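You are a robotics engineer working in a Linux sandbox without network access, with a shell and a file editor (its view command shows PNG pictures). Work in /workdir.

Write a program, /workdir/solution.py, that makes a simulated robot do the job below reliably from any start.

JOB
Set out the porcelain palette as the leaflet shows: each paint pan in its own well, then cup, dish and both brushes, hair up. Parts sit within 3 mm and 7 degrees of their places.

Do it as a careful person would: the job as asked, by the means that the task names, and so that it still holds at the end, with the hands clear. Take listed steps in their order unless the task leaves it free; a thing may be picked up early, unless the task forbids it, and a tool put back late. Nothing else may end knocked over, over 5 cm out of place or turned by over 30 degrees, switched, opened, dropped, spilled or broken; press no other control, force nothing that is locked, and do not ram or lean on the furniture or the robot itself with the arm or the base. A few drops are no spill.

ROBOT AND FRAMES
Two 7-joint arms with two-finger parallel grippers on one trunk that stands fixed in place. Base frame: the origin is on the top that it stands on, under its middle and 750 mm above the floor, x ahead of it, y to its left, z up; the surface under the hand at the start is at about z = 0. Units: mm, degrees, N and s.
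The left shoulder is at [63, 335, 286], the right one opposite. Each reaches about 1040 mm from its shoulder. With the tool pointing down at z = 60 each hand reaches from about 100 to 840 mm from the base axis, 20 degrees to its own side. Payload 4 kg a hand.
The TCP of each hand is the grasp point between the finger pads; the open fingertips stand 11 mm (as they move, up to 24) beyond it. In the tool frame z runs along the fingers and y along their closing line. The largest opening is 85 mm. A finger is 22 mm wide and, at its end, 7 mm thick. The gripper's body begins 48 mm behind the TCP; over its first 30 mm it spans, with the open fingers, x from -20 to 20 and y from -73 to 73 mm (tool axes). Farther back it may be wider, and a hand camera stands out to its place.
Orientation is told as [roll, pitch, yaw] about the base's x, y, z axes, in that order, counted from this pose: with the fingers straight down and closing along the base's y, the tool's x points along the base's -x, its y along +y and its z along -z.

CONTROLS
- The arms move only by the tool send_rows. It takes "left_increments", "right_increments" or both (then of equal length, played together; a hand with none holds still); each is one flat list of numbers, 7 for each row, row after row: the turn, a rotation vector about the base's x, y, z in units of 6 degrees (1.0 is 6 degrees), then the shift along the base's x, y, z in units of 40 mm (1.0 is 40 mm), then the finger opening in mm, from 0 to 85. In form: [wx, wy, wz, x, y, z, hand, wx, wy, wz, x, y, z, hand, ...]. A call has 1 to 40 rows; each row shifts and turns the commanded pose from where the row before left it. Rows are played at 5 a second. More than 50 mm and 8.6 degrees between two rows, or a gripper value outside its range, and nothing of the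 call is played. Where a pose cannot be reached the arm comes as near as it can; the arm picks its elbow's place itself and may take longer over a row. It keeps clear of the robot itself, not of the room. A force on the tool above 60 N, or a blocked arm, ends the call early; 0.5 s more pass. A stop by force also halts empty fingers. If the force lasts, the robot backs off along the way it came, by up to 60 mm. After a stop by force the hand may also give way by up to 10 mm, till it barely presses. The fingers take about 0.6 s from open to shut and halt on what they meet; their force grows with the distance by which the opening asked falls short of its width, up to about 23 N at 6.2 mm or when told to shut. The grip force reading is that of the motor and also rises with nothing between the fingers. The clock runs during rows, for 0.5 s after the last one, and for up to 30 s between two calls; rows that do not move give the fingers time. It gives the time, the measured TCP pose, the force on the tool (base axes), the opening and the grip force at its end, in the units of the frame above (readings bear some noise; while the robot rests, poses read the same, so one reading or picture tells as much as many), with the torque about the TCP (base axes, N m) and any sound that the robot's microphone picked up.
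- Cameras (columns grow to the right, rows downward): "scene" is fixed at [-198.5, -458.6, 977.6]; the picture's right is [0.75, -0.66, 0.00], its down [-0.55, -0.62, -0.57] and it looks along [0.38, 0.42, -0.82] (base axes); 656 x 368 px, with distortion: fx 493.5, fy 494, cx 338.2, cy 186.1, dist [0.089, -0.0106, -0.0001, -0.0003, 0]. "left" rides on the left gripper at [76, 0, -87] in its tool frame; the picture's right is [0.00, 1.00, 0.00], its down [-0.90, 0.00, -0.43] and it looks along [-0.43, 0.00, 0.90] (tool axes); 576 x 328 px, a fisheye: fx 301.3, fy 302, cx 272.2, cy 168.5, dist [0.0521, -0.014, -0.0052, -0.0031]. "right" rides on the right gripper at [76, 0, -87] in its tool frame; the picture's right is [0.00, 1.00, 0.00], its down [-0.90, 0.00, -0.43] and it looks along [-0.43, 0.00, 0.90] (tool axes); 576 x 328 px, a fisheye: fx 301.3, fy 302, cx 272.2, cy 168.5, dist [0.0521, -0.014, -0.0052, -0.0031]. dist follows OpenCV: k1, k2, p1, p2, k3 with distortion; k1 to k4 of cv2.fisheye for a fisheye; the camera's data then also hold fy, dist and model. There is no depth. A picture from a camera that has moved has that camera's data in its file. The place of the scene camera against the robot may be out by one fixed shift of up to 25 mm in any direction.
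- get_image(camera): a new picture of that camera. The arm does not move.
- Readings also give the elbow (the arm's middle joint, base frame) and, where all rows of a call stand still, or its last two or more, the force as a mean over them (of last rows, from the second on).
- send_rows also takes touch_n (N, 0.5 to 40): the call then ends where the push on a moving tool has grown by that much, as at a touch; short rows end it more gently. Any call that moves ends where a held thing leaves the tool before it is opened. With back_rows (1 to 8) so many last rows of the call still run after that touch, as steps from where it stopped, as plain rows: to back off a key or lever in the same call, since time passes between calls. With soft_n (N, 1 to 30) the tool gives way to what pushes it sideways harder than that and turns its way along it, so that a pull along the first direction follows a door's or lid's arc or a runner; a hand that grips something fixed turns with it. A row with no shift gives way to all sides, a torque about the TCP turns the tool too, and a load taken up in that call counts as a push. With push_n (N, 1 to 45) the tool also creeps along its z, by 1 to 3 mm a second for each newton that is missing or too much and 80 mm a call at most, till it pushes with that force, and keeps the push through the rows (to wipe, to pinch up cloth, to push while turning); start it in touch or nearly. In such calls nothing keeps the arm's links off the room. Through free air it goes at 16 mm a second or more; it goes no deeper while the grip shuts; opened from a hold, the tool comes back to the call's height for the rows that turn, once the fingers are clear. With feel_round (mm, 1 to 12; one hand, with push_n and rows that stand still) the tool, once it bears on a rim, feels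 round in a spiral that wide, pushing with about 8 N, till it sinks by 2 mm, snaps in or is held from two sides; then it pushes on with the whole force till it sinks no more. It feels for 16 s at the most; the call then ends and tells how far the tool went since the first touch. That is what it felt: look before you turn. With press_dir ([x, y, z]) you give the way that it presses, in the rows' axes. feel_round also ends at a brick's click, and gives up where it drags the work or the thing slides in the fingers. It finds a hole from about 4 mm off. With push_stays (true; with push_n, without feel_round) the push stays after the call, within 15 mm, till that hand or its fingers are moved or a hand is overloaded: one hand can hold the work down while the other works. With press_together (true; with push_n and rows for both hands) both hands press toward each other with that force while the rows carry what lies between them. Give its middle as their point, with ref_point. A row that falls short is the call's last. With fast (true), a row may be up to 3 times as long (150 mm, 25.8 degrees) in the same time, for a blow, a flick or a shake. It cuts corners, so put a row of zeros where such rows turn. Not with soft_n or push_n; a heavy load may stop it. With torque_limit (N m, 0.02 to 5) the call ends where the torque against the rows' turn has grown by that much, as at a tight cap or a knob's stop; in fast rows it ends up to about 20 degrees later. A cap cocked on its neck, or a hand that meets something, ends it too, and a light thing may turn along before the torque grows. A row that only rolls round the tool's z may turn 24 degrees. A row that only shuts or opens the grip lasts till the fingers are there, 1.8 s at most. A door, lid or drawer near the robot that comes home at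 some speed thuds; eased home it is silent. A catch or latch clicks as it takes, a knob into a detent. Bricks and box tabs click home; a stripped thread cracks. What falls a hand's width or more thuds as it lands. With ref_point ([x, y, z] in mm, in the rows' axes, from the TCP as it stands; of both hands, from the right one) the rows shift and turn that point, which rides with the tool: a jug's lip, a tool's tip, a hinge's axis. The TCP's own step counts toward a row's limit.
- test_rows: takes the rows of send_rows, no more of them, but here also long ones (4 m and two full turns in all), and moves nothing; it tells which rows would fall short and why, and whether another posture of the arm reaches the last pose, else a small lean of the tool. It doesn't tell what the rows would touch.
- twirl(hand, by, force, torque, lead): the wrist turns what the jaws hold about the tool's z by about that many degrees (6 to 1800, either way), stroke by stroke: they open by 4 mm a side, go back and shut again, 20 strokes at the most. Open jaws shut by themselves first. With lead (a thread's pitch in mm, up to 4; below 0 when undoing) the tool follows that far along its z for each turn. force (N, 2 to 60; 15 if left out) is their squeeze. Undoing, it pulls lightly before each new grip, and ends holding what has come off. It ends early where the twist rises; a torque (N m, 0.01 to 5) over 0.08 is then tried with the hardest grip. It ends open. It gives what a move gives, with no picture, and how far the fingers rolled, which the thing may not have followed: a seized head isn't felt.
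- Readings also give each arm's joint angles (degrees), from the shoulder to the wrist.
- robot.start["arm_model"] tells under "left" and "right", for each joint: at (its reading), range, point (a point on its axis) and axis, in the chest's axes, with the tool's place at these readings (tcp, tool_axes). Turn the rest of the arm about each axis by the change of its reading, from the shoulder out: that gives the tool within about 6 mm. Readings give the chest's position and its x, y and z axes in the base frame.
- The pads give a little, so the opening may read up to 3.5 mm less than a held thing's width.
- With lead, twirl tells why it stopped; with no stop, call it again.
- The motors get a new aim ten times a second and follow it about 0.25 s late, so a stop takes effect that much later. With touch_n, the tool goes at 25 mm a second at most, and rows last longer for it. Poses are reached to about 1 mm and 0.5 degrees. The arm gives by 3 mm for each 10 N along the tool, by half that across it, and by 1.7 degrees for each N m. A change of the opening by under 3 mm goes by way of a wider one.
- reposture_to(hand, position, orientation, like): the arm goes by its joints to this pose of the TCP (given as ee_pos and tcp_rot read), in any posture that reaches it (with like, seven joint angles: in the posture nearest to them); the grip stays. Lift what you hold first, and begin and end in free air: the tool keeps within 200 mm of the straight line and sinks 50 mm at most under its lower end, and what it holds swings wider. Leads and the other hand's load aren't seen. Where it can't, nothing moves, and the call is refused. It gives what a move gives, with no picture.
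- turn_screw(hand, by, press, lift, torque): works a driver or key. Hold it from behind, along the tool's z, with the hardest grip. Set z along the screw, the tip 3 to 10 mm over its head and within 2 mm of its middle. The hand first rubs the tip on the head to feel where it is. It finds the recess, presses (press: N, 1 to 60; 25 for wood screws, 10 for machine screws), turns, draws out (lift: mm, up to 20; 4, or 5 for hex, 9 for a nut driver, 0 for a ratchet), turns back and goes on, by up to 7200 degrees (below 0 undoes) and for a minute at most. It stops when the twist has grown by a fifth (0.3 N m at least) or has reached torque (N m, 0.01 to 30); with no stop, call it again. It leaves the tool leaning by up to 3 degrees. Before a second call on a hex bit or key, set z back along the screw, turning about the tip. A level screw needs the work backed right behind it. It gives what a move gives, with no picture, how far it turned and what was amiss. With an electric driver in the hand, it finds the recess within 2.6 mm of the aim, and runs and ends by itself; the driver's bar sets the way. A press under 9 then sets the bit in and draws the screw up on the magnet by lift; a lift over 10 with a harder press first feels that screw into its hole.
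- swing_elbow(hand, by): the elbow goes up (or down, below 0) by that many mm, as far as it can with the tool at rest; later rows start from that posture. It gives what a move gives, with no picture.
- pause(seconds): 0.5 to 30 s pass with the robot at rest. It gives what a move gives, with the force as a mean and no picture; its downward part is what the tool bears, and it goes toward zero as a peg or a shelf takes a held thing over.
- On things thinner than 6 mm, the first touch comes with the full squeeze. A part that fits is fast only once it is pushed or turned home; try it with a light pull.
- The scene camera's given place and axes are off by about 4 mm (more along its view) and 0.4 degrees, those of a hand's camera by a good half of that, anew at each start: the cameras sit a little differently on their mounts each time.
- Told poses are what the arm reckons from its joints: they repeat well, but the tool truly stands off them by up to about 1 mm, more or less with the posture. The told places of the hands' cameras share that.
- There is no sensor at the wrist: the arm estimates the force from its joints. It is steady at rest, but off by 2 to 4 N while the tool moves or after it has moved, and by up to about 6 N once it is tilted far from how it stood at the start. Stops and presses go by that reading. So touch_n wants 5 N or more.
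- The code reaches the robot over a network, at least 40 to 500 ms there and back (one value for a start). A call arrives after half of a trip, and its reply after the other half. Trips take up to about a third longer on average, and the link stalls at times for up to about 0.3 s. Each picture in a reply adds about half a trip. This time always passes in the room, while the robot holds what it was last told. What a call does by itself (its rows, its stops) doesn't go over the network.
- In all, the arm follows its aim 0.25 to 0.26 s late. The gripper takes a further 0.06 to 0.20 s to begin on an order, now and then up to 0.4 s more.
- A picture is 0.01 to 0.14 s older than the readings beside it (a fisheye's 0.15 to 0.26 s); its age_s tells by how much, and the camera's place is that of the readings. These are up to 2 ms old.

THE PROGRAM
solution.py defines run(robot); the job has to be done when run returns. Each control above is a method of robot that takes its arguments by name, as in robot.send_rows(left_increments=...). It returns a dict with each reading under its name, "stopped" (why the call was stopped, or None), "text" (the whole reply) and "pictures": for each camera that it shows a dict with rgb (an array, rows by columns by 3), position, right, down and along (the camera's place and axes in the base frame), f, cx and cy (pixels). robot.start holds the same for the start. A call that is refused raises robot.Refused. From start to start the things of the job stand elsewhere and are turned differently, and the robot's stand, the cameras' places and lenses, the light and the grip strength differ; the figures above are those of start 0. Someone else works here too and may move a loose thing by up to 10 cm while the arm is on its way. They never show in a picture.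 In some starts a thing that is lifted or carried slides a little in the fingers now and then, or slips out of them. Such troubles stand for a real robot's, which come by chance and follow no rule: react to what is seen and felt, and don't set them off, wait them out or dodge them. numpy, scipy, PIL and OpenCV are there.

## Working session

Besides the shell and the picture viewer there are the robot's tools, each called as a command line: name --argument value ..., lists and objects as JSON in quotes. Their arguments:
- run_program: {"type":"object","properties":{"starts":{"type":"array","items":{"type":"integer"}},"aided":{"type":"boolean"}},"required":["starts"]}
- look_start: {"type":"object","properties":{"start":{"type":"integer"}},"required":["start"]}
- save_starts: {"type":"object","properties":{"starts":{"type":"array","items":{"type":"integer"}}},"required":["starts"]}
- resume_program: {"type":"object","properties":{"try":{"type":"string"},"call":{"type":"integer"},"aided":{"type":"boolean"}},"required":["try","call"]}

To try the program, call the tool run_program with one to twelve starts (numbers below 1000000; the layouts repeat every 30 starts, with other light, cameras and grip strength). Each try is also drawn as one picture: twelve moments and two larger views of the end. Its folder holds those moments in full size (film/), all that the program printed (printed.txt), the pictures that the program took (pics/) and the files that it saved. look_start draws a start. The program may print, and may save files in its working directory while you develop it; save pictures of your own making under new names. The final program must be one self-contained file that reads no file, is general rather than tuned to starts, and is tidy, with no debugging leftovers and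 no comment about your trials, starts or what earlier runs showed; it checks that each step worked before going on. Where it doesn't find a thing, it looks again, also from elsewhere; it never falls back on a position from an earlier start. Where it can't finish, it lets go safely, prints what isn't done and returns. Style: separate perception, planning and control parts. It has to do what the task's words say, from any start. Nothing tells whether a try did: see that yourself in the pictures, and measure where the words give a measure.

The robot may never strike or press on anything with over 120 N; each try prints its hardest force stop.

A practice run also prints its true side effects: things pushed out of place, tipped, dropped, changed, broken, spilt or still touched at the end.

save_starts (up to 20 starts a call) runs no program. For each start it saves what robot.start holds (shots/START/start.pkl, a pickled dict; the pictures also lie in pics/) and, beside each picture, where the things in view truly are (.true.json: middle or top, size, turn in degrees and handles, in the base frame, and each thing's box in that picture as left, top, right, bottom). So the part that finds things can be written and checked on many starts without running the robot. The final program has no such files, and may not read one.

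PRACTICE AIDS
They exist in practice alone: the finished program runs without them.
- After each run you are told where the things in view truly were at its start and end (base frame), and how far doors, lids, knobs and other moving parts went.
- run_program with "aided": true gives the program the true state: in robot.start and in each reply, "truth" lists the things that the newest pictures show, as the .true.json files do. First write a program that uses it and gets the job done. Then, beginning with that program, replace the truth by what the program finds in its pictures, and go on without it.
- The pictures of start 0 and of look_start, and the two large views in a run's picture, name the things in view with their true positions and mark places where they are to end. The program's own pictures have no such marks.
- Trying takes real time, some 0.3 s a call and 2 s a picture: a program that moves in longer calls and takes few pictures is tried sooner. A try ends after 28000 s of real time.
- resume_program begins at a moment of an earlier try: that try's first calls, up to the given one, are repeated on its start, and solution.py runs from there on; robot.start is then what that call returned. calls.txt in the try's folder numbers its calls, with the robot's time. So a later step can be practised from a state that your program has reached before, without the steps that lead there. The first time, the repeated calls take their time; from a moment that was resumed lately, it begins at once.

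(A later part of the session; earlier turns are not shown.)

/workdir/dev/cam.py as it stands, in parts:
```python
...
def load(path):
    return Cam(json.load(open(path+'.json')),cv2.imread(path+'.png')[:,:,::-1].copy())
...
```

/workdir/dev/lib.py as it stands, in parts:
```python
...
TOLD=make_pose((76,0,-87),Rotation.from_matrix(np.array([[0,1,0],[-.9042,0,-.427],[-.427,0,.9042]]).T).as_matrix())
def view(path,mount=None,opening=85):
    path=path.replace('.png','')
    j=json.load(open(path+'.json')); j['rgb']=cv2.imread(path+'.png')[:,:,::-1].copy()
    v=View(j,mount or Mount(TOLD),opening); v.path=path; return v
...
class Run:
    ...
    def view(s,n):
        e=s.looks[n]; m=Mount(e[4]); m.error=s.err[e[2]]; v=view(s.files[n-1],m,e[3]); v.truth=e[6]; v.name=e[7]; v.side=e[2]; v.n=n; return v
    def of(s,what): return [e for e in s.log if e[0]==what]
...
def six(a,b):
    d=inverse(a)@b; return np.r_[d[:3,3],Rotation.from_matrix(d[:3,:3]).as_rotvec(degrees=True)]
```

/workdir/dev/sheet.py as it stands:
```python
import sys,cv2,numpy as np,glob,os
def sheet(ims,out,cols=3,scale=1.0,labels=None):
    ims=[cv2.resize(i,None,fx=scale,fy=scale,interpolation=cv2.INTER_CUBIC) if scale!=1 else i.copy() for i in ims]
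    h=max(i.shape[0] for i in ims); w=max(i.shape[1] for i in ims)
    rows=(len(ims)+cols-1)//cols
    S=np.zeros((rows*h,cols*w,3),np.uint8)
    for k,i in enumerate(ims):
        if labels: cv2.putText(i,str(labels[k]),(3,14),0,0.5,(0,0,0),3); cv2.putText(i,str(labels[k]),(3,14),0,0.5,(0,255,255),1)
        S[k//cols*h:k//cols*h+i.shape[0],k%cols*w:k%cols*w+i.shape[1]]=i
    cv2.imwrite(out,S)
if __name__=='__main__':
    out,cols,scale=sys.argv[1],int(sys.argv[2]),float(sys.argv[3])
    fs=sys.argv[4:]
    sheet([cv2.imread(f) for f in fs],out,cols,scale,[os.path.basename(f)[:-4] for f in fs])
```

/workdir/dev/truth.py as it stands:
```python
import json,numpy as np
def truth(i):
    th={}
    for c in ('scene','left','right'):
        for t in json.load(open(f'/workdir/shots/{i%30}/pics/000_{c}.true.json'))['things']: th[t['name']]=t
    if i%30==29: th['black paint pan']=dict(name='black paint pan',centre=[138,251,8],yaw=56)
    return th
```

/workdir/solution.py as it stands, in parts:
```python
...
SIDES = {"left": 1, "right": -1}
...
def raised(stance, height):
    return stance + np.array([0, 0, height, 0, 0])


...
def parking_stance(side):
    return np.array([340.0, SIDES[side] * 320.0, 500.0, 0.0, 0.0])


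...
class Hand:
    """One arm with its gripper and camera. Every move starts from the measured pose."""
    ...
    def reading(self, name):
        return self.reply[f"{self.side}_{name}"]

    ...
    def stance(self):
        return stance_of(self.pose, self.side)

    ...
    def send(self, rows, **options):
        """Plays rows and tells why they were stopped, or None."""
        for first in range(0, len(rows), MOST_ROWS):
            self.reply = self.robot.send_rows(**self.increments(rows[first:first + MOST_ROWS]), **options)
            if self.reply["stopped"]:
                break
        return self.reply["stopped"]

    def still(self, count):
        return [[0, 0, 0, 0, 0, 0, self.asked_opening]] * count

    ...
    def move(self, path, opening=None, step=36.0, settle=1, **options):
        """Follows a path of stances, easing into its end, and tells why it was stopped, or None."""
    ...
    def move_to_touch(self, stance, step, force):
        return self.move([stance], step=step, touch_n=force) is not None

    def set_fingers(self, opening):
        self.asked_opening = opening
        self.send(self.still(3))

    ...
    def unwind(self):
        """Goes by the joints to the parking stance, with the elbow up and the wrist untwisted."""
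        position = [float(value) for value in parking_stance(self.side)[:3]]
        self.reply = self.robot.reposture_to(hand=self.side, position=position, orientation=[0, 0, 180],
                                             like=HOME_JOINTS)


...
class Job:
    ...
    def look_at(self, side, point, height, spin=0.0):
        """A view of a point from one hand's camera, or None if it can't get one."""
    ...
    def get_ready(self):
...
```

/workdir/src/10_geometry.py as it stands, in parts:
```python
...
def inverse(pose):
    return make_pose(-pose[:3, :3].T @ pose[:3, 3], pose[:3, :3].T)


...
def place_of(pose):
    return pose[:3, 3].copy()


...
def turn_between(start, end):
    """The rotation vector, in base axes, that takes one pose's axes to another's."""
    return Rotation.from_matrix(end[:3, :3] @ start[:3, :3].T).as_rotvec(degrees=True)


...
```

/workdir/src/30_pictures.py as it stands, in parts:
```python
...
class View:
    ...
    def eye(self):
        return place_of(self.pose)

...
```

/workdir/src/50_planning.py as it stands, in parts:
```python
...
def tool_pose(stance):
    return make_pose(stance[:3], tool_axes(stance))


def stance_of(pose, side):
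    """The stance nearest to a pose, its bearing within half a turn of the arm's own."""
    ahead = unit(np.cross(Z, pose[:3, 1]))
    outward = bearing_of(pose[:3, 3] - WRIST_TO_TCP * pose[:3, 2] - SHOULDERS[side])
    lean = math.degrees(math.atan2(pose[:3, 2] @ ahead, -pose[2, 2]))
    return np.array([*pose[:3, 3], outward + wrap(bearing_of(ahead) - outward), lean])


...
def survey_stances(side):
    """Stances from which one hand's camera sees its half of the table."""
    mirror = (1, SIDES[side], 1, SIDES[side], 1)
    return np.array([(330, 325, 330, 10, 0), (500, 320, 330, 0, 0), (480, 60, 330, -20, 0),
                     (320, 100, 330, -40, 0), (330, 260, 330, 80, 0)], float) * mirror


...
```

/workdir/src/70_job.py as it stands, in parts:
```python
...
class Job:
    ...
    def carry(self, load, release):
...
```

View /workdir/view/a.png

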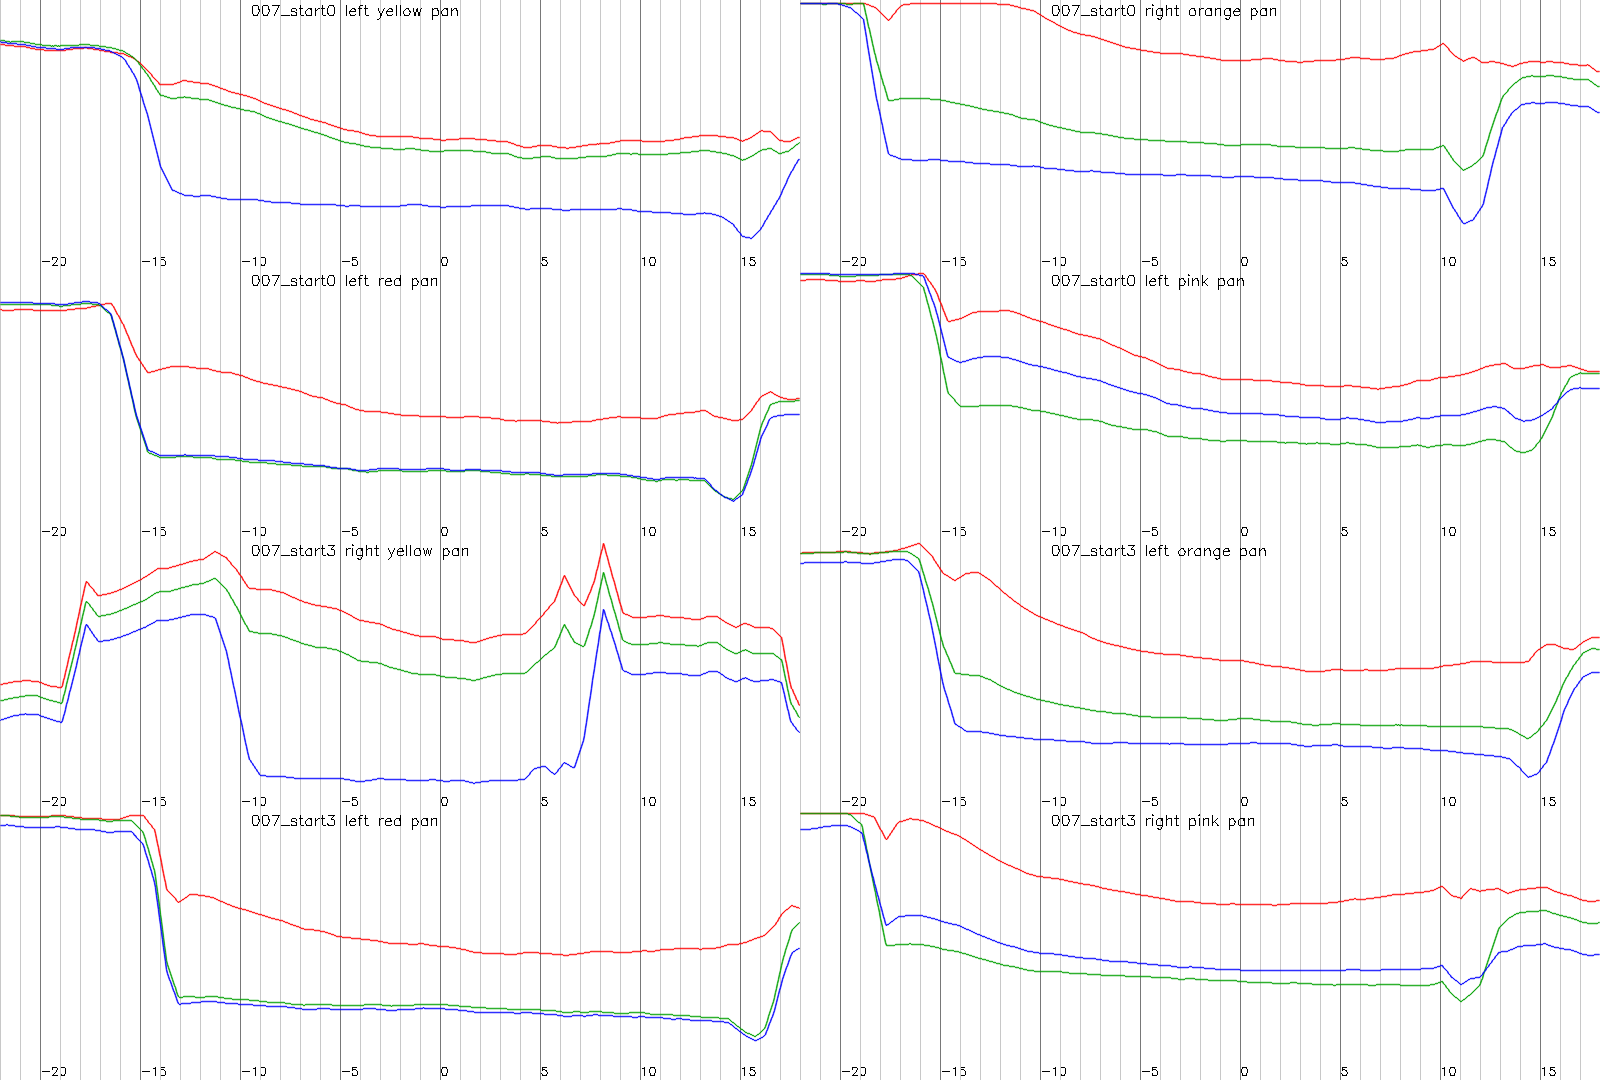

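```bash
cd /workdir && cat > dev/t_x.py <<'E'
from lib import *
for r in ('007_start0','007_start3'):
    R=Run(r)
    picks={e[1]:e for e in R.of('pick')}
    for x in R.of('gripped'):
        v=R.view(x[1]); p=picks[x[1]-1][3]; h=R.view(x[1]-1)
        st=stance_of(v.tool,v.side)
        print(v.side,v.name,st,'tool-part',carry(inverse(v.tool),place_of(p)),'hover',carry(inverse(h.tool),place_of(p)),turn_between(h.tool,v.tool), turn_between(tool_pose(st),v.tool))
E
python3 dev/t_x.py; grep -n "" runs/007_start0/calls.txt | sed -n 62,90p | cut -c1-220
```

```text
left yellow pan [ 132.06 -196.87   31.29   32.24   -0.17] tool-part [ 1.57  0.68 31.29] hover [ -1.51  -2.35 101.55] [-0.18  0.27  0.5 ] [-0.06 -0.04  0.  ]
right orange pan [240.7  149.77  31.96  67.88  -0.04] tool-part [-2.59 -1.52 31.95] hover [  0.46   1.82 102.55] [-0.03 -0.03  2.17] [-0.09 -0.23  0.  ]
left red pan [223.63 -79.11  31.6  -56.94  -0.03] tool-part [ 1.1   0.46 31.6 ] hover [ -0.42   2.8  100.86] [ 0.32 -0.42 -0.49] [ 0.17 -0.27 -0.  ]
left pink pan [431.74 257.63  32.22 -83.82  -0.04] tool-part [ 1.55 -0.43 32.22] hover [  1.76  -0.18 101.6 ] [ 0.03 -0.11 -1.78] [-0.02  0.17  0.  ]
right purple pan [272.46 205.79  32.34  -5.6    0.2 ] tool-part [-2.1  -0.58 32.33] hover [ -5.69  -0.75 100.9 ] [ 0.26 -0.29 -3.24] [ 0.22 -0.02  0.  ]
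right blue pan [ 361.27 -258.94   31.39  -23.83    0.09] tool-part [-2.98  0.74 31.39] hover [ -3.17  -1.73 101.77] [ 0.05 -0.42  0.89] [-0.1   0.05 -0.  ]
left teal pan [394.19 193.43  32.4  -28.81  -0.1 ] tool-part [ 2.1 -0.5 32.4] hover [  1.78   0.03 102.41] [ 0.22  0.23 -0.63] [-0.  0.  0.]
right green pan [ 446.34 -467.14   32.12   23.44    0.14] tool-part [-2.15 -0.66 32.11] hover [ -5.09  -0.76 102.15] [ 0.07  0.15 -1.55] [-0.01 -0.   -0.  ]
left ochre pan [ 222.38 -169.23   32.71    8.05   -0.11] tool-part [ 0.65  0.15 32.71] hover [  1.03   1.3  101.06] [-0.38 -0.02 -2.68] [-0.21 -0.03  0.  ]
right brown pan [ 441.22 -211.67   32.4    53.34    0.08] tool-part [-1.12 -1.43 32.4 ] hover [ -1.3   -0.78 101.91] [-0.03  0.07 -0.96] [0. 0. 0.]
left grey pan [447.78 155.25  32.51  -3.98  -0.26] tool-part [ 0.65  0.08 32.51] hover [  1.56   1.93 101.01] [-0.2   0.39 -5.75] [-0.34  0.02  0.  ]
right black pan [ 76.25 231.99  28.81  74.94  40.01] tool-part [-11.93  -0.99  27.59] hover [-10.82  -1.62  97.37] [ 0.54  0.02 -0.59] [0.   0.01 0.  ]
right black pan [272.56 139.9   32.79  89.4   -0.07] tool-part [-1.11 -1.56 32.79] hover [ -1.45  -1.6  101.67] [ 0.2  -0.08 -0.03] [ 0.    0.02 -0.  ]
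left cup [429.03 394.34  50.37   1.78   0.07] tool-part [ 0.74  0.56 50.38] hover [  2.64   1.8  119.18] [-0.47 -0.18 -0.28] [-0.14 -0.   -0.  ]
right dish [329.01 268.77  31.35  38.42  -0.12] tool-part [-1.66 -0.52 31.36] hover [ -0.82   0.41 101.04] [ 0.06  0.15 -0.42] [ 0.17  0.14 -0.  ]
right yellow pan [ 269.19 -417.64   31.49   -9.32   -9.87] tool-part [ 2.4   2.91 31.54] hover [  3.42   4.31 101.2 ] [-0.09 -0.43 -3.07] [ 0.04 -0.01 -0.  ]
left orange pan [221.42  61.56  32.   -38.71   0.  ] tool-part [ 0.97 -1.57 32.  ] hover [  1.65  -2.77 102.13] [ 0.23 -0.02 -0.92] [ 0.06 -0.05  0.  ]
left red pan [ 299.69 -147.8    31.43   26.8    -0.1 ] tool-part [ 2.11 -0.07 31.43] hover [ -0.3    1.6  101.22] [-0.5   0.08 -0.92] [ 0.05  0.03 -0.  ]
right pink pan [251.31 167.37  32.63  81.35   0.33] tool-part [-2.12  0.75 32.62] hover [  1.46   0.11 101.56] [ 0.47 -0.06 -0.02] [ 0.  0. -0.]
right purple pan [145.67 329.23  34.69  -6.48 -19.8 ] tool-part [ 6.54  2.22 34.51] hover [  7.08   3.37 104.37] [-0.07  0.05 -1.02] [ 0.11 -0.01 -0.  ]
right blue pan [ 383.97 -194.06   31.75   63.69   -0.06] tool-part [-1.78  1.29 31.75] hover [ -0.61   2.99 101.22] [ 0.02 -0.08 -0.49] [ 0.02  0.04 -0.  ]
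right teal pan [228.27 -18.35  31.97  37.45  -0.08] tool-part [-1.36  1.7  31.97] hover [  0.91  -0.36 101.24] [ 0.05 -0.03 -2.39] [-0.08 -0.06  0.  ]
right green pan [ 458.4  -289.2    32.29   14.36    0.06] tool-part [-1.68  1.86 32.29] hover [  1.02   4.13 101.89] [-0.07 -0.48  0.02] [-0.13 -0.03 -0.  ]
right ochre pan [ 464.79 -121.51   31.13  108.17   -0.05] tool-part [-1.62 -0.7  31.13] hover [  1.12   1.52 101.06] [ 0.29 -0.35  0.45] [ 0.09 -0.27  0.  ]
left brown pan [ 180.1  -114.02   31.62 -172.43   -0.09] tool-part [-0.78  0.93 31.62] hover [  1.53  -1.49 101.47] [-0.42 -0.25  0.12] [-0.35 -0.05 -0.  ]
left grey pan [410.32 320.49  31.85  21.82  -0.11] tool-part [ 2.04 -0.32 31.85] hover [  2.71  -0.63 102.13] [-0.03  0.08  7.79] [-0.13 -0.05  0.  ]
left black pan [542.87 250.36  32.92 -58.46   9.99] tool-part [-2.22 -0.71 33.04] hover [ -1.93   0.53 103.02] [-0.01  0.08 -1.25] [ 0.04 -0.06  0.  ]
left cup [448.31 382.23  49.42  65.26  -0.01] tool-part [ 2.08 -0.12 49.42] hover [  1.46   0.11 118.83] [0.03 0.04 5.57] [ 0.03  0.06 -0.  ]
right dish [188.24 221.59  30.77  73.05  -0.08] tool-part [-2.23  0.22 30.78] hover [-0.42  1.75 99.96] [ 0.12 -0.08  1.03] [-0.01 -0.03  0.  ]
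62:62 144.4 s send_rows
63:63 146.4 s send_rows
64:64 146.6 s get_image
65:65 147.1 s test_rows
66:66 151.7 s send_rows
67:67 151.9 s test_rows
68:68 156.5 s send_rows
69:69 156.8 s get_image
70:70 158.4 s send_rows
71:71 161.1 s send_rows
72:72 162.9 s send_rows
73:73 164.6 s send_rows
74:74 166.6 s send_rows
75:75 166.9 s test_rows
76:76 168.6 s send_rows
77:77 168.9 s get_image
78:78 170.6 s send_rows
79:79 172.6 s send_rows
80:80 172.8 s test_rows
81:81 177.2 s send_rows
82:82 177.5 s test_rows
83:83 181.3 s send_rows
84:84 181.5 s get_image
85:85 182.7 s test_rows
86:86 186.4 s send_rows
87:87 186.7 s test_rows
88:88 191.4 s send_rows
89:89 191.7 s get_image
90:90 193.3 s send_rows
```

```bash
cd /workdir && cat dev/build.py && cat src/[0-6]*.py > solution.py && cat >> solution.py <<'E'
np.set_printoptions(suppress=True,precision=2,linewidth=220)
def run(robot):
    hands={s:Hand(robot,s) for s in SIDES}
    for hand in sorted(hands.values(), key=lambda hand: -SIDES[hand.side] * hand.stance[1]):
        above = np.r_[hand.stance[:2] - (20, 0), max(hand.stance[2], 380), hand.stance[3:]]
        hand.move([above, np.r_[400, SIDES[hand.side] * 320, 420, above[3:]]])
        hand.unwind()
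    f=open('log.txt','w')
    for side,goals in (('right',([360,-260,160,-24,0],[270,200,160,-6,0])),('left',([394,193,160,-28,0],))):
        h=hands[side]
        for g in goals:
            g=np.array(g,float)
            def rep(w,t): print(side,w,h.stance-t,h.reading('contact_force'),h.reply['time_s'],h.reply['stopped'],file=f)
            h.move([raised(g,70)],43.); rep('travel',raised(g,70))
            h.move([raised(g,45)],settle=0); rep('45',raised(g,45))
            h.move_to_touch(g,5.,9); rep('touch',g)
            h.set_fingers(20.); rep('fingers',g)
            for i in range(3): h.send(h.still(2)); rep('still',g)
            h.reply=robot.pause(seconds=1); rep('pause',g)
            for i in range(3): h.move([g],step=5.); rep('again',g)
            for i in range(2):
                h.move([raised(g,10)],step=5.); rep('up',raised(g,10))
                h.move([g],step=5.); rep('down',g)
            h.move([raised(g,10)],step=5.); rep('up',raised(g,10))
            h.move_to_touch(g,1.5,6); rep('touch',g)
            h.move([raised(g,10)],step=5.); rep('up',raised(g,10))
            h.move([g+(1,0,10,0,0)],step=5.); rep('x+1',raised(g,10))
            h.move([g+(1,1,10,0,0)],step=5.); rep('y+1',raised(g,10))
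            h.move([raised(g,100)])
        h.move([parking_stance(side)])
    f.close()
E
```

```text
import glob,sys
s=''.join(open(f).read() for f in sorted(glob.glob('/workdir/src/*.py')))
if '--dev' in sys.argv: s+=open('/workdir/dev/hooks.py').read()
compile(s,'solution.py','exec'); open('/workdir/solution.py','w').write(s); print(len(s.splitlines()),'lines')
```

run_program --starts '[0]'

```text
start 0: the program ran to its end; ended at 134 s after 69 calls; force stops 0; side effects: none; picture: runs/008_start0/film.png
truly, at the start (base frame, mm): porcelain palette middle [374.0, -24.0, 23.0], turned 75.0 degrees; yellow paint pan middle [134.0, -196.0, 8.0], turned -58.0 degrees; orange paint pan middle [180.0, 78.0, 8.0], turned 158.0 degrees; red paint pan middle [224.0, -80.0, 8.0], turned 33.0 degrees; pink paint pan middle [434.0, 258.0, 8.0], turned 6.0 degrees; purple paint pan middle [272.0, 207.0, 8.0], turned -92.0 degrees; blue paint pan middle [357.0, -258.0, 8.0], turned -115.0 degrees; teal paint pan middle [396.0, 193.0, 8.0], turned 62.0 degrees; green paint pan middle [443.0, -467.0, 8.0], turned 114.0 degrees; ochre paint pan middle [224.0, -169.0, 8.0], turned 96.0 degrees; brown paint pan middle [439.0, -212.0, 8.0], turned 144.0 degrees; grey paint pan middle [449.0, 154.0, 8.0], turned 91.0 degrees; black paint pan middle [76.0, 241.0, 8.0], turned -14.0 degrees; water cup middle [431.0, 393.0, 25.0], turned 83.0 degrees; mixing dish middle [326.0, 269.0, 10.0], turned 39.0 degrees; red mop brush middle [360.0, -406.0, 20.0], turned -98.0 degrees
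truly, at the end (base frame, mm): porcelain palette middle [374.0, -24.0, 23.0], turned 75.0 degrees; yellow paint pan middle [134.0, -196.0, 8.0], turned -58.0 degrees; orange paint pan middle [180.0, 78.0, 8.0], turned 158.0 degrees; red paint pan middle [224.0, -80.0, 8.0], turned 33.0 degrees; pink paint pan middle [434.0, 258.0, 8.0], turned 6.0 degrees; purple paint pan middle [272.0, 207.0, 8.0], turned -92.0 degrees; blue paint pan middle [357.0, -258.0, 8.0], turned -115.0 degrees; teal paint pan middle [396.0, 193.0, 8.0], turned 62.0 degrees; green paint pan middle [443.0, -467.0, 8.0], turned 114.0 degrees; ochre paint pan middle [224.0, -169.0, 8.0], turned 96.0 degrees; brown paint pan middle [439.0, -212.0, 8.0], turned 144.0 degrees; grey paint pan middle [449.0, 154.0, 8.0], turned 91.0 degrees; black paint pan middle [76.0, 241.0, 8.0], turned -14.0 degrees; water cup middle [431.0, 393.0, 25.0], turned 83.0 degrees; mixing dish middle [326.0, 269.0, 10.0], turned 39.0 degrees; red mop brush middle [360.0, -406.0, 20.0], turned -98.0 degrees
```

```bash
cd /workdir && cut -c1-130 runs/008_start0/log.txt
```

```text
right travel [-0.3 -0.8 -0.5 -0.1  0.1] [-0.5, -0.3, 0.7] 28.3 None
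right 45 [ 0.2  0.5  0.2 -0.1 -0.2] [-0.7, -0.6, 2.0] 29.5 None
right touch [ 0.5 -0.7 -0.1 -0.1  0.2] [0.7, -0.1, 1.7] 32.4 None
right fingers [ 0.5 -0.7  0.  -0.1  0.2] [0.6, 0.1, 1.7] 34.2 None
right still [ 0.6 -0.7  0.  -0.1  0.2] [0.6, 0.7, 1.4] 35.4 None
right still [ 0.6 -0.7  0.  -0.1  0.2] [0.5, 0.9, 1.5] 36.5 None
right still [ 0.6 -0.7  0.  -0.1  0.2] [0.1, 1.0, 1.2] 37.7 None
right pause [ 0.6 -0.7  0.  -0.1  0.2] [0.0, 0.8, 1.5] 39.4 None
right again [-0.6  0.  -0.1  0.4 -0.1] [0.1, -0.4, 0.4] 40.6 None
right again [ 0.1 -0.6  0.  -0.2 -0.1] [-1.2, -1.2, 0.2] 41.8 None
right again [ 0.8  0.4  0.  -0.2 -0.1] [-0.3, 0.0, 0.4] 42.9 None
right up [-0.5 -0.2  0.1  0.4  0. ] [-0.6, 0.0, -0.2] 44.5 None
right down [-0.5 -0.2  0.3 -0.1 -0. ] [-0.3, -0.7, 0.5] 46.1 None
right up [ 0.1  0.3 -0.4 -0.1 -0. ] [-0.3, 0.5, -0.6] 47.4 None
right down [ 0.   0.6 -0.4 -0.1  0.4] [0.8, 0.6, 0.7] 48.8 None
right up [ 0.7  0.1  0.9 -0.1 -0.1] [-0.6, 0.6, 0.4] 50.3 None
right touch [-0.7 -0.3 -0.6  0.4 -0.2] [-0.5, -0.3, 0.5] 52.9 None
right up [ 0.1 -0.1 -0.1 -0.1 -0.1] [0.0, 0.7, -0.7] 54.4 None
right x+1 [ 1.1  0.2 -0.2 -0.1  0.3] [-1.1, -0.6, 0.2] 55.6 None
right y+1 [ 0.7  0.7 -0.2 -0.1 -0.1] [-1.0, 0.0, 0.0] 56.7 None
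right travel [ 0.3  0.8 -0.5 -0.5  0. ] [-0.2, -0.1, 0.2] 62.5 None
right 45 [-0.1 -0.5  0.1  0.3 -0.1] [-1.4, -0.9, 1.0] 63.6 None
right touch [-0.4  1.1  0.3 -0.2  0. ] [-0.5, 0.7, -0.4] 66.6 None
right fingers [-0.3  1.1  0.2 -0.2  0. ] [-0.6, 0.6, -1.1] 68.3 None
right still [-0.3  1.1  0.2 -0.2  0. ] [-0.9, 0.1, -1.4] 69.5 None
right still [-0.3  1.1  0.2 -0.2  0. ] [-1.3, 0.0, -1.5] 70.6 None
right still [-0.3  1.1  0.2 -0.2  0. ] [-1.2, -0.4, -1.5] 71.8 None
right pause [-0.3  1.1  0.2 -0.2  0. ] [-0.5, -0.1, -1.2] 73.5 None
right again [0.5 0.3 0.1 0.3 0. ] [-1.2, 0.4, -0.6] 74.8 None
right again [-0.1 -0.2  0.  -0.2 -0. ] [-0.5, 0.8, -0.3] 76.0 None
right again [-0.1 -0.3 -0.1 -0.2  0. ] [-1.1, 1.0, 0.0] 77.1 None
right up [0.5 0.2 0.2 0.3 0. ] [-2.6, 1.0, -0.9] 78.6 None
right down [-0.4 -0.6 -0.8 -0.2  0. ] [-0.3, 0.1, 2.4] 80.2 None
right up [-0.3  0.5  1.3  0.3  0. ] [-0.9, 1.0, -2.0] 81.8 None
right down [-0.1 -0.1 -1.1 -0.2 -0.1] [-1.5, -0.1, 1.2] 83.3 None
right up [ 0.1  0.4  0.5 -0.2 -0.1] [-0.1, 0.6, -1.5] 84.9 None
right touch [-0.2 -1.2 -0.5  0.3 -0.1] [-1.2, 0.7, 1.6] 87.4 None
right up [ 0.1  0.1  0.5 -0.2  0.3] [-0.8, -1.1, -0.7] 89.0 None
right x+1 [ 1.5  0.4  0.1  0.3 -0. ] [-1.2, 0.2, -0.5] 90.4 None
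right y+1 [ 0.7  0.9 -0.1 -0.2 -0.1] [-1.1, 0.5, -1.1] 91.5 None
left travel [ 0.6  0.5  0.8  0.1 -0. ] [0.3, 0.7, -0.3] 100.8 None
left 45 [ 0.4 -0.2 -0.3  0.2  0. ] [0.6, 0.2, -2.1] 102.0 None
left touch [ 0.6 -0.3  0.  -0.3  0.1] [-1.1, 1.4, -2.0] 104.7 None
left fingers [ 0.6 -0.4  0.  -0.3  0.1] [-0.8, 1.3, -1.6] 106.3 None
left still [ 0.6 -0.4  0.  -0.3  0.1] [-0.7, 1.2, -1.6] 107.5 None
left still [ 0.6 -0.3  0.  -0.3  0.1] [-0.6, 1.4, -1.8] 108.6 None
left still [ 0.6 -0.4  0.  -0.3  0.1] [-0.6, 1.6, -1.8] 109.8 None
left pause [ 0.6 -0.4  0.  -0.3  0.1] [-0.6, 1.5, -2.0] 111.5 None
left again [-0.1  0.5  0.   0.2 -0. ] [-0.8, 0.6, -2.0] 112.7 None
left again [-0.9 -0.4 -0.1  0.2  0.1] [-1.0, 0.7, -1.3] 113.9 None
left again [ 0.8 -0.5  0.1 -0.3 -0.4] [-1.4, 2.0, -1.4] 115.1 None
left up [ 0.1 -0.2 -0.1  0.2  0. ] [-0.4, 2.5, -0.7] 116.4 None
left down [-0.7  0.4 -0.2 -0.3  0.4] [1.1, 1.6, -0.6] 117.8 None
left up [ 0.2  0.4  0.6  0.2 -0.2] [1.1, 2.0, -1.4] 119.3 None
left down [ 0.1  0.3 -0.5  0.2 -0.2] [-0.5, 2.3, -0.1] 120.9 None
left up [ 0.5 -0.2  0.5 -0.3  0.3] [0.3, 1.5, -3.3] 122.5 None
left touch [-1.1 -0.5 -0.3  0.1 -0.1] [-1.0, 2.3, -0.4] 125.0 None
left up [ 0.6  0.  -0.3  0.1 -0.1] [-0.9, 0.9, -1.4] 126.6 None
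left x+1 [ 0.5  0.1  0.6  0.1 -0.1] [0.2, -0.2, -1.6] 127.7 None
left y+1 [ 1.   0.9 -0.6  0.1 -0.1] [0.7, -0.1, 0.0] 128.9 None
```

```bash
cd /workdir && cat > dev/t_x.py <<'E'
from lib import *
for r in ('007_start0','007_start3'):
    R=Run(r)
    for side in SIDES:
        e=[e for e in R.looks.values() if e[2]==side][0]; print(r,side,e[4][:3,3],six(TOLD,e[4]))
    for n in range(1,11):
        v=R.view(n); print(v.side,stance_of(v.tool,v.side)-survey_stances(v.side)[(n-1)%5])
E
python3 dev/t_x.py; cat runs/007_start0/pics/000_right.json; ls runs/007_start0/pics | head -8; cat $(ls runs/007_start0/pics/*right.json | sed -n 2p)
```

```text
007_start0 left [ 76.5    0.33 -86.54] [ 0.33 -0.65  0.21 -0.2  -0.05 -0.  ]
007_start0 right [ 74.3   -0.27 -86.2 ] [-0.27  1.2   1.45 -0.19 -0.07  0.01]
left [-1.37  1.08  0.86  0.27 -0.22]
left [-1.52  1.16  0.32 -0.18  0.18]
left [-1.57  1.26  0.45 -0.11 -0.07]
left [-1.33  1.48  0.77  0.02  0.14]
left [ 0.13  0.35 -0.21  0.06 -0.1 ]
right [ 2.03 -0.84  0.43  0.2  -0.17]
right [ 2.8  -0.39  0.3  -0.24 -0.  ]
right [ 2.43  1.23  0.19  0.15 -0.14]
right [ 2.04  0.01  0.79 -0.52  0.16]
right [ 2.36 -1.76  0.    0.19  0.15]
007_start3 left [ 76.6  -0.3 -86.8] [-0.3  -0.63 -0.08 -0.2   0.06 -0.04]
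007_start3 right [ 76.75   1.13 -85.03] [ 1.13 -1.52  1.46 -0.16  0.02 -0.04]
left [-2.23 -1.11  0.26 -0.3  -0.11]
left [-2.06 -0.01 -0.34  0.47 -0.04]
left [-1.98 -0.74  0.55 -0.11 -0.18]
left [-1.75 -0.45 -0.    0.03  0.15]
left [-0.99 -1.37 -0.2  -0.04  0.22]
right [ 1.62  2.37  0.15 -0.16  0.02]
right [1.07 2.67 0.65 0.15 0.08]
right [ 0.89  2.78  0.26 -0.41 -0.08]
right [ 0.61  1.96  0.85  0.34 -0.06]
right [ 2.04  0.95  0.49 -0.04  0.2 ]
{"position": [366.6, -410.2, 413.8], "right": [-0.0011, 1.0, -0.001], "down": [0.9028, 0.0014, 0.4301], "along": [0.4301, -0.0005, -0.9028], "f": 301.3, "cx": 272.2, "cy": 168.5, "fy": 302.0, "dist": [0.0521, -0.014, -0.0052, -0.0031], "model": "fisheye", "age_s": 0.214}000_left.json
000_left.png
000_right.json
000_right.png
000_scene.json
000_scene.png
008_left.json
008_left.png
{"position": [405.6, -338.0, 416.4], "right": [-0.1709, -0.9853, 0.0022], "down": [-0.888, 0.155, 0.4328], "along": [-0.4268, 0.0721, -0.9015], "f": 301.3, "cx": 272.2, "cy": 168.5, "fy": 302.0, "dist": [0.0521, -0.014, -0.0052, -0.0031], "model": "fisheye", "age_s": 0.235}
```

```bash
cd /workdir && cat src/[0-7]*.py > solution.py && cat >> solution.py <<'E'
import pickle
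LOG=[]
_look=Hand.look
def _look2(self):
    v=_look(self); LOG.append((self.side,self.pose,v.told,self.reading('joint angles'),self.mount.told)); return v
Hand.look=_look2
def run(robot):
    job=Job(robot); job.locate=lambda name:None
    job.get_ready()
    for side in SIDES:
        for h,spin in ((170,-60),(170,60),(200,0),(300,30)):
            job.look_at(side,place_of(job.world.palette),h,spin)
        for d in ((100,0),(-100,0),(0,100),(0,-100)):
            job.look_at(side,place_of(job.world.palette)+(*d,0),220,0)
    pickle.dump((LOG,job.world.palette,{s:h.mount.error for s,h in job.hands.items()}),open('log.pkl','wb'))
E
```

```text
(no output)
```

run_program --starts '[0,3]'

```text
start 0: the program ran to its end; ended at 181 s after 96 calls; force stops 0; side effects: none; picture: runs/009_start0/film.png
truly, at the start (base frame, mm): porcelain palette middle [374.0, -24.0, 23.0], turned 75.0 degrees; yellow paint pan middle [134.0, -196.0, 8.0], turned -58.0 degrees; orange paint pan middle [180.0, 78.0, 8.0], turned 158.0 degrees; red paint pan middle [224.0, -80.0, 8.0], turned 33.0 degrees; pink paint pan middle [434.0, 258.0, 8.0], turned 6.0 degrees; purple paint pan middle [272.0, 207.0, 8.0], turned -92.0 degrees; blue paint pan middle [357.0, -258.0, 8.0], turned -115.0 degrees; teal paint pan middle [396.0, 193.0, 8.0], turned 62.0 degrees; green paint pan middle [443.0, -467.0, 8.0], turned 114.0 degrees; ochre paint pan middle [224.0, -169.0, 8.0], turned 96.0 degrees; brown paint pan middle [439.0, -212.0, 8.0], turned 144.0 degrees; grey paint pan middle [449.0, 154.0, 8.0], turned 91.0 degrees; black paint pan middle [76.0, 241.0, 8.0], turned -14.0 degrees; water cup middle [431.0, 393.0, 25.0], turned 83.0 degrees; mixing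 dish middle [326.0, 269.0, 10.0], turned 39.0 degrees; red mop brush middle [360.0, -406.0, 20.0], turned -98.0 degrees
truly, at the end (base frame, mm): porcelain palette middle [374.0, -24.0, 23.0], turned 75.0 degrees; yellow paint pan middle [134.0, -196.0, 8.0], turned -58.0 degrees; orange paint pan middle [180.0, 78.0, 8.0], turned 158.0 degrees; red paint pan middle [224.0, -80.0, 8.0], turned 33.0 degrees; pink paint pan middle [434.0, 258.0, 8.0], turned 6.0 degrees; purple paint pan middle [272.0, 207.0, 8.0], turned -92.0 degrees; blue paint pan middle [357.0, -258.0, 8.0], turned -115.0 degrees; teal paint pan middle [396.0, 193.0, 8.0], turned 62.0 degrees; green paint pan middle [443.0, -467.0, 8.0], turned 114.0 degrees; ochre paint pan middle [224.0, -169.0, 8.0], turned 96.0 degrees; brown paint pan middle [439.0, -212.0, 8.0], turned 144.0 degrees; grey paint pan middle [449.0, 154.0, 8.0], turned 91.0 degrees; black paint pan middle [76.0, 241.0, 8.0], turned -14.0 degrees; water cup middle [431.0, 393.0, 25.0], turned 83.0 degrees; mixing dish middle [326.0, 269.0, 10.0], turned 39.0 degrees; red mop brush middle [360.0, -406.0, 20.0], turned -98.0 degrees

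start 3: the program ran to its end; ended at 199 s after 96 calls; force stops 0; side effects: none; picture: runs/009_start3/film.png
truly, at the start (base frame, mm): porcelain palette middle [388.0, 62.0, 23.0], turned -91.0 degrees; yellow paint pan middle [264.0, -421.0, 8.0], turned -7.0 degrees; orange paint pan middle [223.0, 62.0, 8.0], turned 54.0 degrees; red paint pan middle [302.0, -147.0, 8.0], turned 118.0 degrees; pink paint pan middle [252.0, 164.0, 8.0], turned -9.0 degrees; purple paint pan middle [138.0, 327.0, 8.0], turned -95.0 degrees; blue paint pan middle [384.0, -198.0, 8.0], turned 154.0 degrees; teal paint pan middle [227.0, -22.0, 8.0], turned -50.0 degrees; green paint pan middle [456.0, -293.0, 8.0], turned 105.0 degrees; ochre paint pan middle [464.0, -125.0, 8.0], turned 108.0 degrees; brown paint pan middle [182.0, -113.0, 8.0], turned -173.0 degrees; grey paint pan middle [412.0, 320.0, 8.0], turned -68.0 degrees; black paint pan middle [546.0, 248.0, 8.0], turned 31.0 degrees; water cup middle [450.0, 384.0, 25.0], turned -71.0 degrees; mixing dish middle [187.0, 217.0, 10.0], turned -108.0 degrees; red mop brush middle [262.0, -311.0, 20.0], turned -95.0 degrees
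truly, at the end (base frame, mm): porcelain palette middle [388.0, 62.0, 23.0], turned -91.0 degrees; yellow paint pan middle [264.0, -421.0, 8.0], turned -7.0 degrees; orange paint pan middle [223.0, 62.0, 8.0], turned 54.0 degrees; red paint pan middle [302.0, -147.0, 8.0], turned 118.0 degrees; pink paint pan middle [252.0, 164.0, 8.0], turned -9.0 degrees; purple paint pan middle [138.0, 327.0, 8.0], turned -95.0 degrees; blue paint pan middle [384.0, -198.0, 8.0], turned 154.0 degrees; teal paint pan middle [227.0, -22.0, 8.0], turned -50.0 degrees; green paint pan middle [456.0, -293.0, 8.0], turned 105.0 degrees; ochre paint pan middle [464.0, -125.0, 8.0], turned 108.0 degrees; brown paint pan middle [182.0, -113.0, 8.0], turned -173.0 degrees; grey paint pan middle [412.0, 320.0, 8.0], turned -68.0 degrees; black paint pan middle [546.0, 248.0, 8.0], turned 31.0 degrees; water cup middle [450.0, 384.0, 25.0], turned -71.0 degrees; mixing dish middle [187.0, 217.0, 10.0], turned -108.0 degrees; red mop brush middle [262.0, -311.0, 20.0], turned -95.0 degrees
```

```bash
cd /workdir && cat > dev/t_x.py <<'E'
from lib import *
for r in ('009_start0','009_start3'):
    L,pal,err=pickle.load(open(f'runs/{r}/log.pkl','rb'))
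    for side in SIDES:
        print(r,side,'start mount',[e for e in L if e[0]==side][0][4][:3,3],'err',six(np.eye(4),err[side]))
        for e in L:
            if e[0]==side:
                m=inverse(e[1])@e[2]; print('  ',stance_of(e[1],side).round(),m[:3,3],six(TOLD,m)[3:],'base',e[1][:3,:3]@(m[:3,3]-(76,0,-87)))
E
python3 dev/t_x.py
```

```text
009_start0 left start mount [ 76.5    0.33 -86.54] err [-1.01  0.07  0.2   0.15 -0.06 -0.02]
   [330. 325. 330.  10.  -0.] [ 75.36  -0.47 -86.9 ] [-0.24  0.07  0.05] base [-0.72  0.36 -0.1 ]
   [500. 320. 330.  -0.   0.] [ 75.05  -0.55 -87.17] [-0.21  0.    0.03] base [-0.95  0.55  0.17]
   [480.  61. 330. -20.   0.] [ 74.67  -0.28 -86.87] [-0.21  0.04  0.01] base [-1.16  0.71 -0.13]
   [320. 100. 330. -40.   0.] [ 75.13  -0.15 -86.8 ] [-0.23  0.03 -0.  ] base [-0.56  0.67 -0.2 ]
   [330. 260. 330.  80.  -0.] [ 75.87  -0.72 -86.74] [-0.21 -0.11  0.09] base [-0.73 -0.   -0.27]
   [ 362.  -33.  149. -140.   -0.] [ 75.87   0.89 -86.9 ] [-0.13 -0.09  0.03] base [-0.48  0.77 -0.1 ]
   [387. -35. 147. -40.   0.] [ 74.83   0.24 -86.87] [-0.15  0.03  0.09] base [-1.05  0.57 -0.13]
   [385. -14. 149.  40.  -0.] [ 75.69  -0.74 -86.7 ] [-0.28  0.04  0.05] base [-0.72  0.36 -0.3 ]
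   [ 374.  -14.   82. -100.    0.] [ 75.49   0.67 -86.9 ] [-0.17 -0.   -0.01] base [-0.57  0.62 -0.1 ]
   [362. -28.  84.  20.   0.] [ 75.27  -0.51 -86.9 ] [-0.26  0.01  0.01] base [-0.86  0.23 -0.1 ]
   [374. -26. 113. -40.   0.] [ 74.85   0.07 -86.94] [-0.19  0.05  0.05] base [-0.93  0.68 -0.06]
   [409. -37. 213. -20.  -0.] [ 74.79   0.38 -86.59] [-0.19  0.04  0.1 ] base [-1.27  0.07 -0.4 ]
   [480. -31. 133. -40.   0.] [ 75.     0.37 -86.84] [-0.2   0.03  0.09] base [-1.    0.36 -0.16]
   [278. -33. 133. -60.   0.] [ 75.09   0.16 -86.74] [-0.23  0.05  0.04] base [-0.59  0.71 -0.26]
   [380.  70. 133. -40.  -0.] [ 75.04   0.49 -86.79] [-0.21 -0.02  0.06] base [-1.05  0.24 -0.2 ]
   [ 377. -133.  133.  -60.   -0.] [ 75.     0.39 -87.13] [-0.14  0.05  0.08] base [-0.84  0.67  0.13]
009_start0 right start mount [ 74.3   -0.27 -86.2 ] err [ 0.73  1.57 -5.32  0.56  0.07  0.01]
   [ 330. -325.  329.  -10.   -0.] [ 76.41  -0.3  -86.64] [-0.2   0.03  0.04] base [ 0.45  0.22 -0.37]
   [ 500. -320.  330.    0.    0.] [ 76.8   -0.45 -86.6 ] [-0.16  0.02  0.03] base [ 0.8   0.46 -0.4 ]
   [480. -59. 329.  20.  -0.] [ 76.72   0.36 -86.37] [-0.26  0.    0.04] base [ 0.8  -0.1  -0.63]
   [ 320. -100.  330.   40.    0.] [ 76.73   0.57 -86.33] [-0.26  0.04  0.07] base [ 0.93  0.03 -0.66]
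   [ 330. -260.  330.  -80.    0.] [ 75.85  -1.27 -86.18] [-0.18  0.03 -0.05] base [ 1.22  0.37 -0.83]
   [384. -35. 148. -40.  -0.] [ 76.43  -0.94 -86.5 ] [-0.16  0.01  0.06] base [ 0.93  0.44 -0.5 ]
   [384. -16. 148.  40.   0.] [ 76.78   0.46 -86.37] [-0.26 -0.01  0.04] base [ 0.9   0.15 -0.63]
   [360. -16. 148. 140.   0.] [ 74.81   0.55 -86.3 ] [-0.24 -0.08  0.04] base [ 1.26 -0.36 -0.7 ]
   [363. -21.  83. -20.  -0.] [ 76.22  -0.38 -86.53] [-0.16 -0.01  0.06] base [ 0.33  0.28 -0.47]
   [374. -34.  83. 100.   0.] [ 75.66   1.48 -86.23] [-0.25 -0.09 -0.  ] base [ 1.52 -0.09 -0.76]
   [374. -25. 113.  40.   0.] [ 76.6    0.69 -86.27] [-0.25 -0.07  0.04] base [ 0.9  -0.14 -0.73]
   [380.  15. 213.  80.   0.] [ 75.96   0.77 -86.24] [-0.26 -0.    0.07] base [ 0.75 -0.16 -0.76]
   [480. -18. 132.  40.  -0.] [ 76.5    1.04 -86.73] [-0.2   0.02  0.05] base [ 1.05 -0.48 -0.27]
   [277. -17. 134.  60.   0.] [ 76.64   0.87 -86.37] [-0.26 -0.03 -0.02] base [ 1.08  0.11 -0.63]
   [377.  84. 132.  60.   0.] [ 76.28   0.85 -86.37] [-0.28 -0.05 -0.01] base [ 0.88 -0.19 -0.63]
   [ 379. -119.  133.   40.   -0.] [ 76.78   0.57 -86.44] [-0.25 -0.02  0.02] base [ 0.97  0.07 -0.57]
009_start3 left start mount [ 76.6  -0.3 -86.8] err [-0.85  2.05  1.19  0.11  0.01  0.02]
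   [330. 326. 330.  10.  -0.] [ 74.59  -0.   -86.83] [-0.25  0.04 -0.06] base [-1.39 -0.24 -0.17]
   [500. 320. 329.   0.   0.] [ 75.1    0.53 -86.8 ] [-0.28 -0.07  0.1 ] base [-0.9  -0.54 -0.2 ]
   [480.  59. 331. -20.  -0.] [ 75.08   0.41 -86.6 ] [-0.27  0.05 -0.02] base [-1.   -0.07 -0.4 ]
   [320. 100. 329. -40.   0.] [ 75.58   0.84 -86.8 ] [-0.28  0.03 -0.1 ] base [-0.86 -0.37 -0.2 ]
   [331. 260. 329.  80.  -0.] [ 75.    -0.95 -86.73] [-0.16 -0.   -0.  ] base [-1.12 -0.82 -0.27]
   [ 376.   53.  148. -140.   -0.] [ 76.71   0.45 -86.93] [-0.25  0.01 -0.05] base [-0.83 -0.12 -0.07]
   [400.  53. 149. -40.  -0.] [ 75.24   0.8  -86.77] [-0.16  0.01 -0.03] base [-1.1  -0.12 -0.23]
   [396.  76. 148.  60.  -0.] [ 74.75  -0.34 -87.03] [-0.21  0.03 -0.06] base [-0.92 -0.91  0.03]
   [ 387.   72.   82. -100.    0.] [ 76.23   1.   -86.9 ] [-0.26  0.03 -0.1 ] base [-1.03 -0.06 -0.1 ]
   [378.  59.  82.  20.   0.] [ 74.6    0.31 -87.04] [-0.17 -0.03 -0.04] base [-1.21 -0.76  0.04]
   [387.  60. 113. -40.   0.] [ 74.94   0.93 -86.8 ] [-0.19  0.01 -0.11] base [-1.41 -0.03 -0.2 ]
   [426.  61. 213.  -0.   0.] [ 74.81   0.26 -86.64] [-0.22  0.   -0.03] base [-1.19 -0.25 -0.36]
   [493.  55. 133. -40.  -0.] [ 75.12   0.96 -86.83] [-0.2   0.02 -0.06] base [-1.29 -0.17 -0.17]
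   [293.  56. 133. -40.   0.] [ 75.79   1.17 -86.77] [-0.28  0.03 -0.04] base [-0.92 -0.76 -0.23]
   [396. 158. 133. -20.  -0.] [ 75.07   0.84 -86.93] [-0.21  0.   -0.06] base [-1.16 -0.47 -0.07]
   [393. -45. 133. -40.  -0.] [ 74.86   1.2  -86.79] [-0.17  0.02 -0.09] base [-1.65 -0.19 -0.2 ]
009_start3 right start mount [ 76.75   1.13 -85.03] err [ 1.35  6.33 -3.27  0.2   0.15  0.06]
   [ 330. -325.  330.  -10.    0.] [ 77.82  -1.35 -85.7 ] [-0.14 -0.01 -0.1 ] base [ 2.03  1.01 -1.3 ]
   [ 500. -320.  330.    0.    0.] [ 77.55  -1.51 -85.36] [-0.17  0.05 -0.08] base [ 1.55  1.52 -1.63]
   [480. -60. 331.  20.   0.] [ 78.69  -1.18 -85.17] [-0.19 -0.   -0.06] base [ 2.14  2.02 -1.83]
   [ 321. -100.  330.   40.   -0.] [ 78.93  -0.49 -85.21] [-0.27  0.05 -0.05] base [ 1.92  2.25 -1.8 ]
   [ 330. -260.  330.  -80.    0.] [ 76.46  -0.91 -85.34] [-0.25  0.02 -0.07] base [ 0.98 -0.3  -1.66]
   [401.  51. 148. -40.  -0.] [ 77.43  -1.53 -85.13] [-0.25  0.07 -0.06] base [ 2.08  0.26 -1.87]
   [401.  70. 148.  40.  -0.] [ 78.71  -0.36 -85.42] [-0.2   0.06 -0.06] base [ 1.85  1.99 -1.6 ]
   [379.  70. 148. 140.   0.] [ 77.55   1.33 -84.96] [-0.17  0.03 -0.04] base [-0.34  2.02 -2.03]
   [376.  62.  83.  -0.  -0.] [ 78.55  -1.14 -85.21] [-0.23  0.05 -0.08] base [ 2.55  1.14 -1.8 ]
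   [388.  51.  82. 100.   0.] [ 78.63   0.79 -85.32] [-0.22  0.05 -0.05] base [ 0.33  2.73 -1.66]
   [387.  63. 114.  60.   0.] [ 78.86   0.09 -85.13] [-0.2   0.02 -0.04] base [ 1.5   2.45 -1.86]
   [393. 101. 213.  80.  -0.] [ 78.94   0.63 -85.31] [-0.15  0.05 -0.05] base [ 1.15  2.77 -1.7 ]
   [494.  67. 133.  40.   0.] [ 78.77  -0.53 -85.36] [-0.22 -0.01 -0.06] base [ 1.76  2.21 -1.63]
   [291.  69. 133.  60.   0.] [ 79.02  -0.11 -85.12] [-0.24 -0.02 -0.1 ] base [ 1.44  2.67 -1.86]
   [391. 169. 132.  60.  -0.] [ 78.82  -0.45 -85.44] [-0.22  0.06 -0.08] base [ 1.02  2.67 -1.57]
   [393. -32. 133.  40.   0.] [ 78.62  -0.62 -85.02] [-0.23 -0.01 -0.02] base [ 1.6   2.17 -1.96]
```

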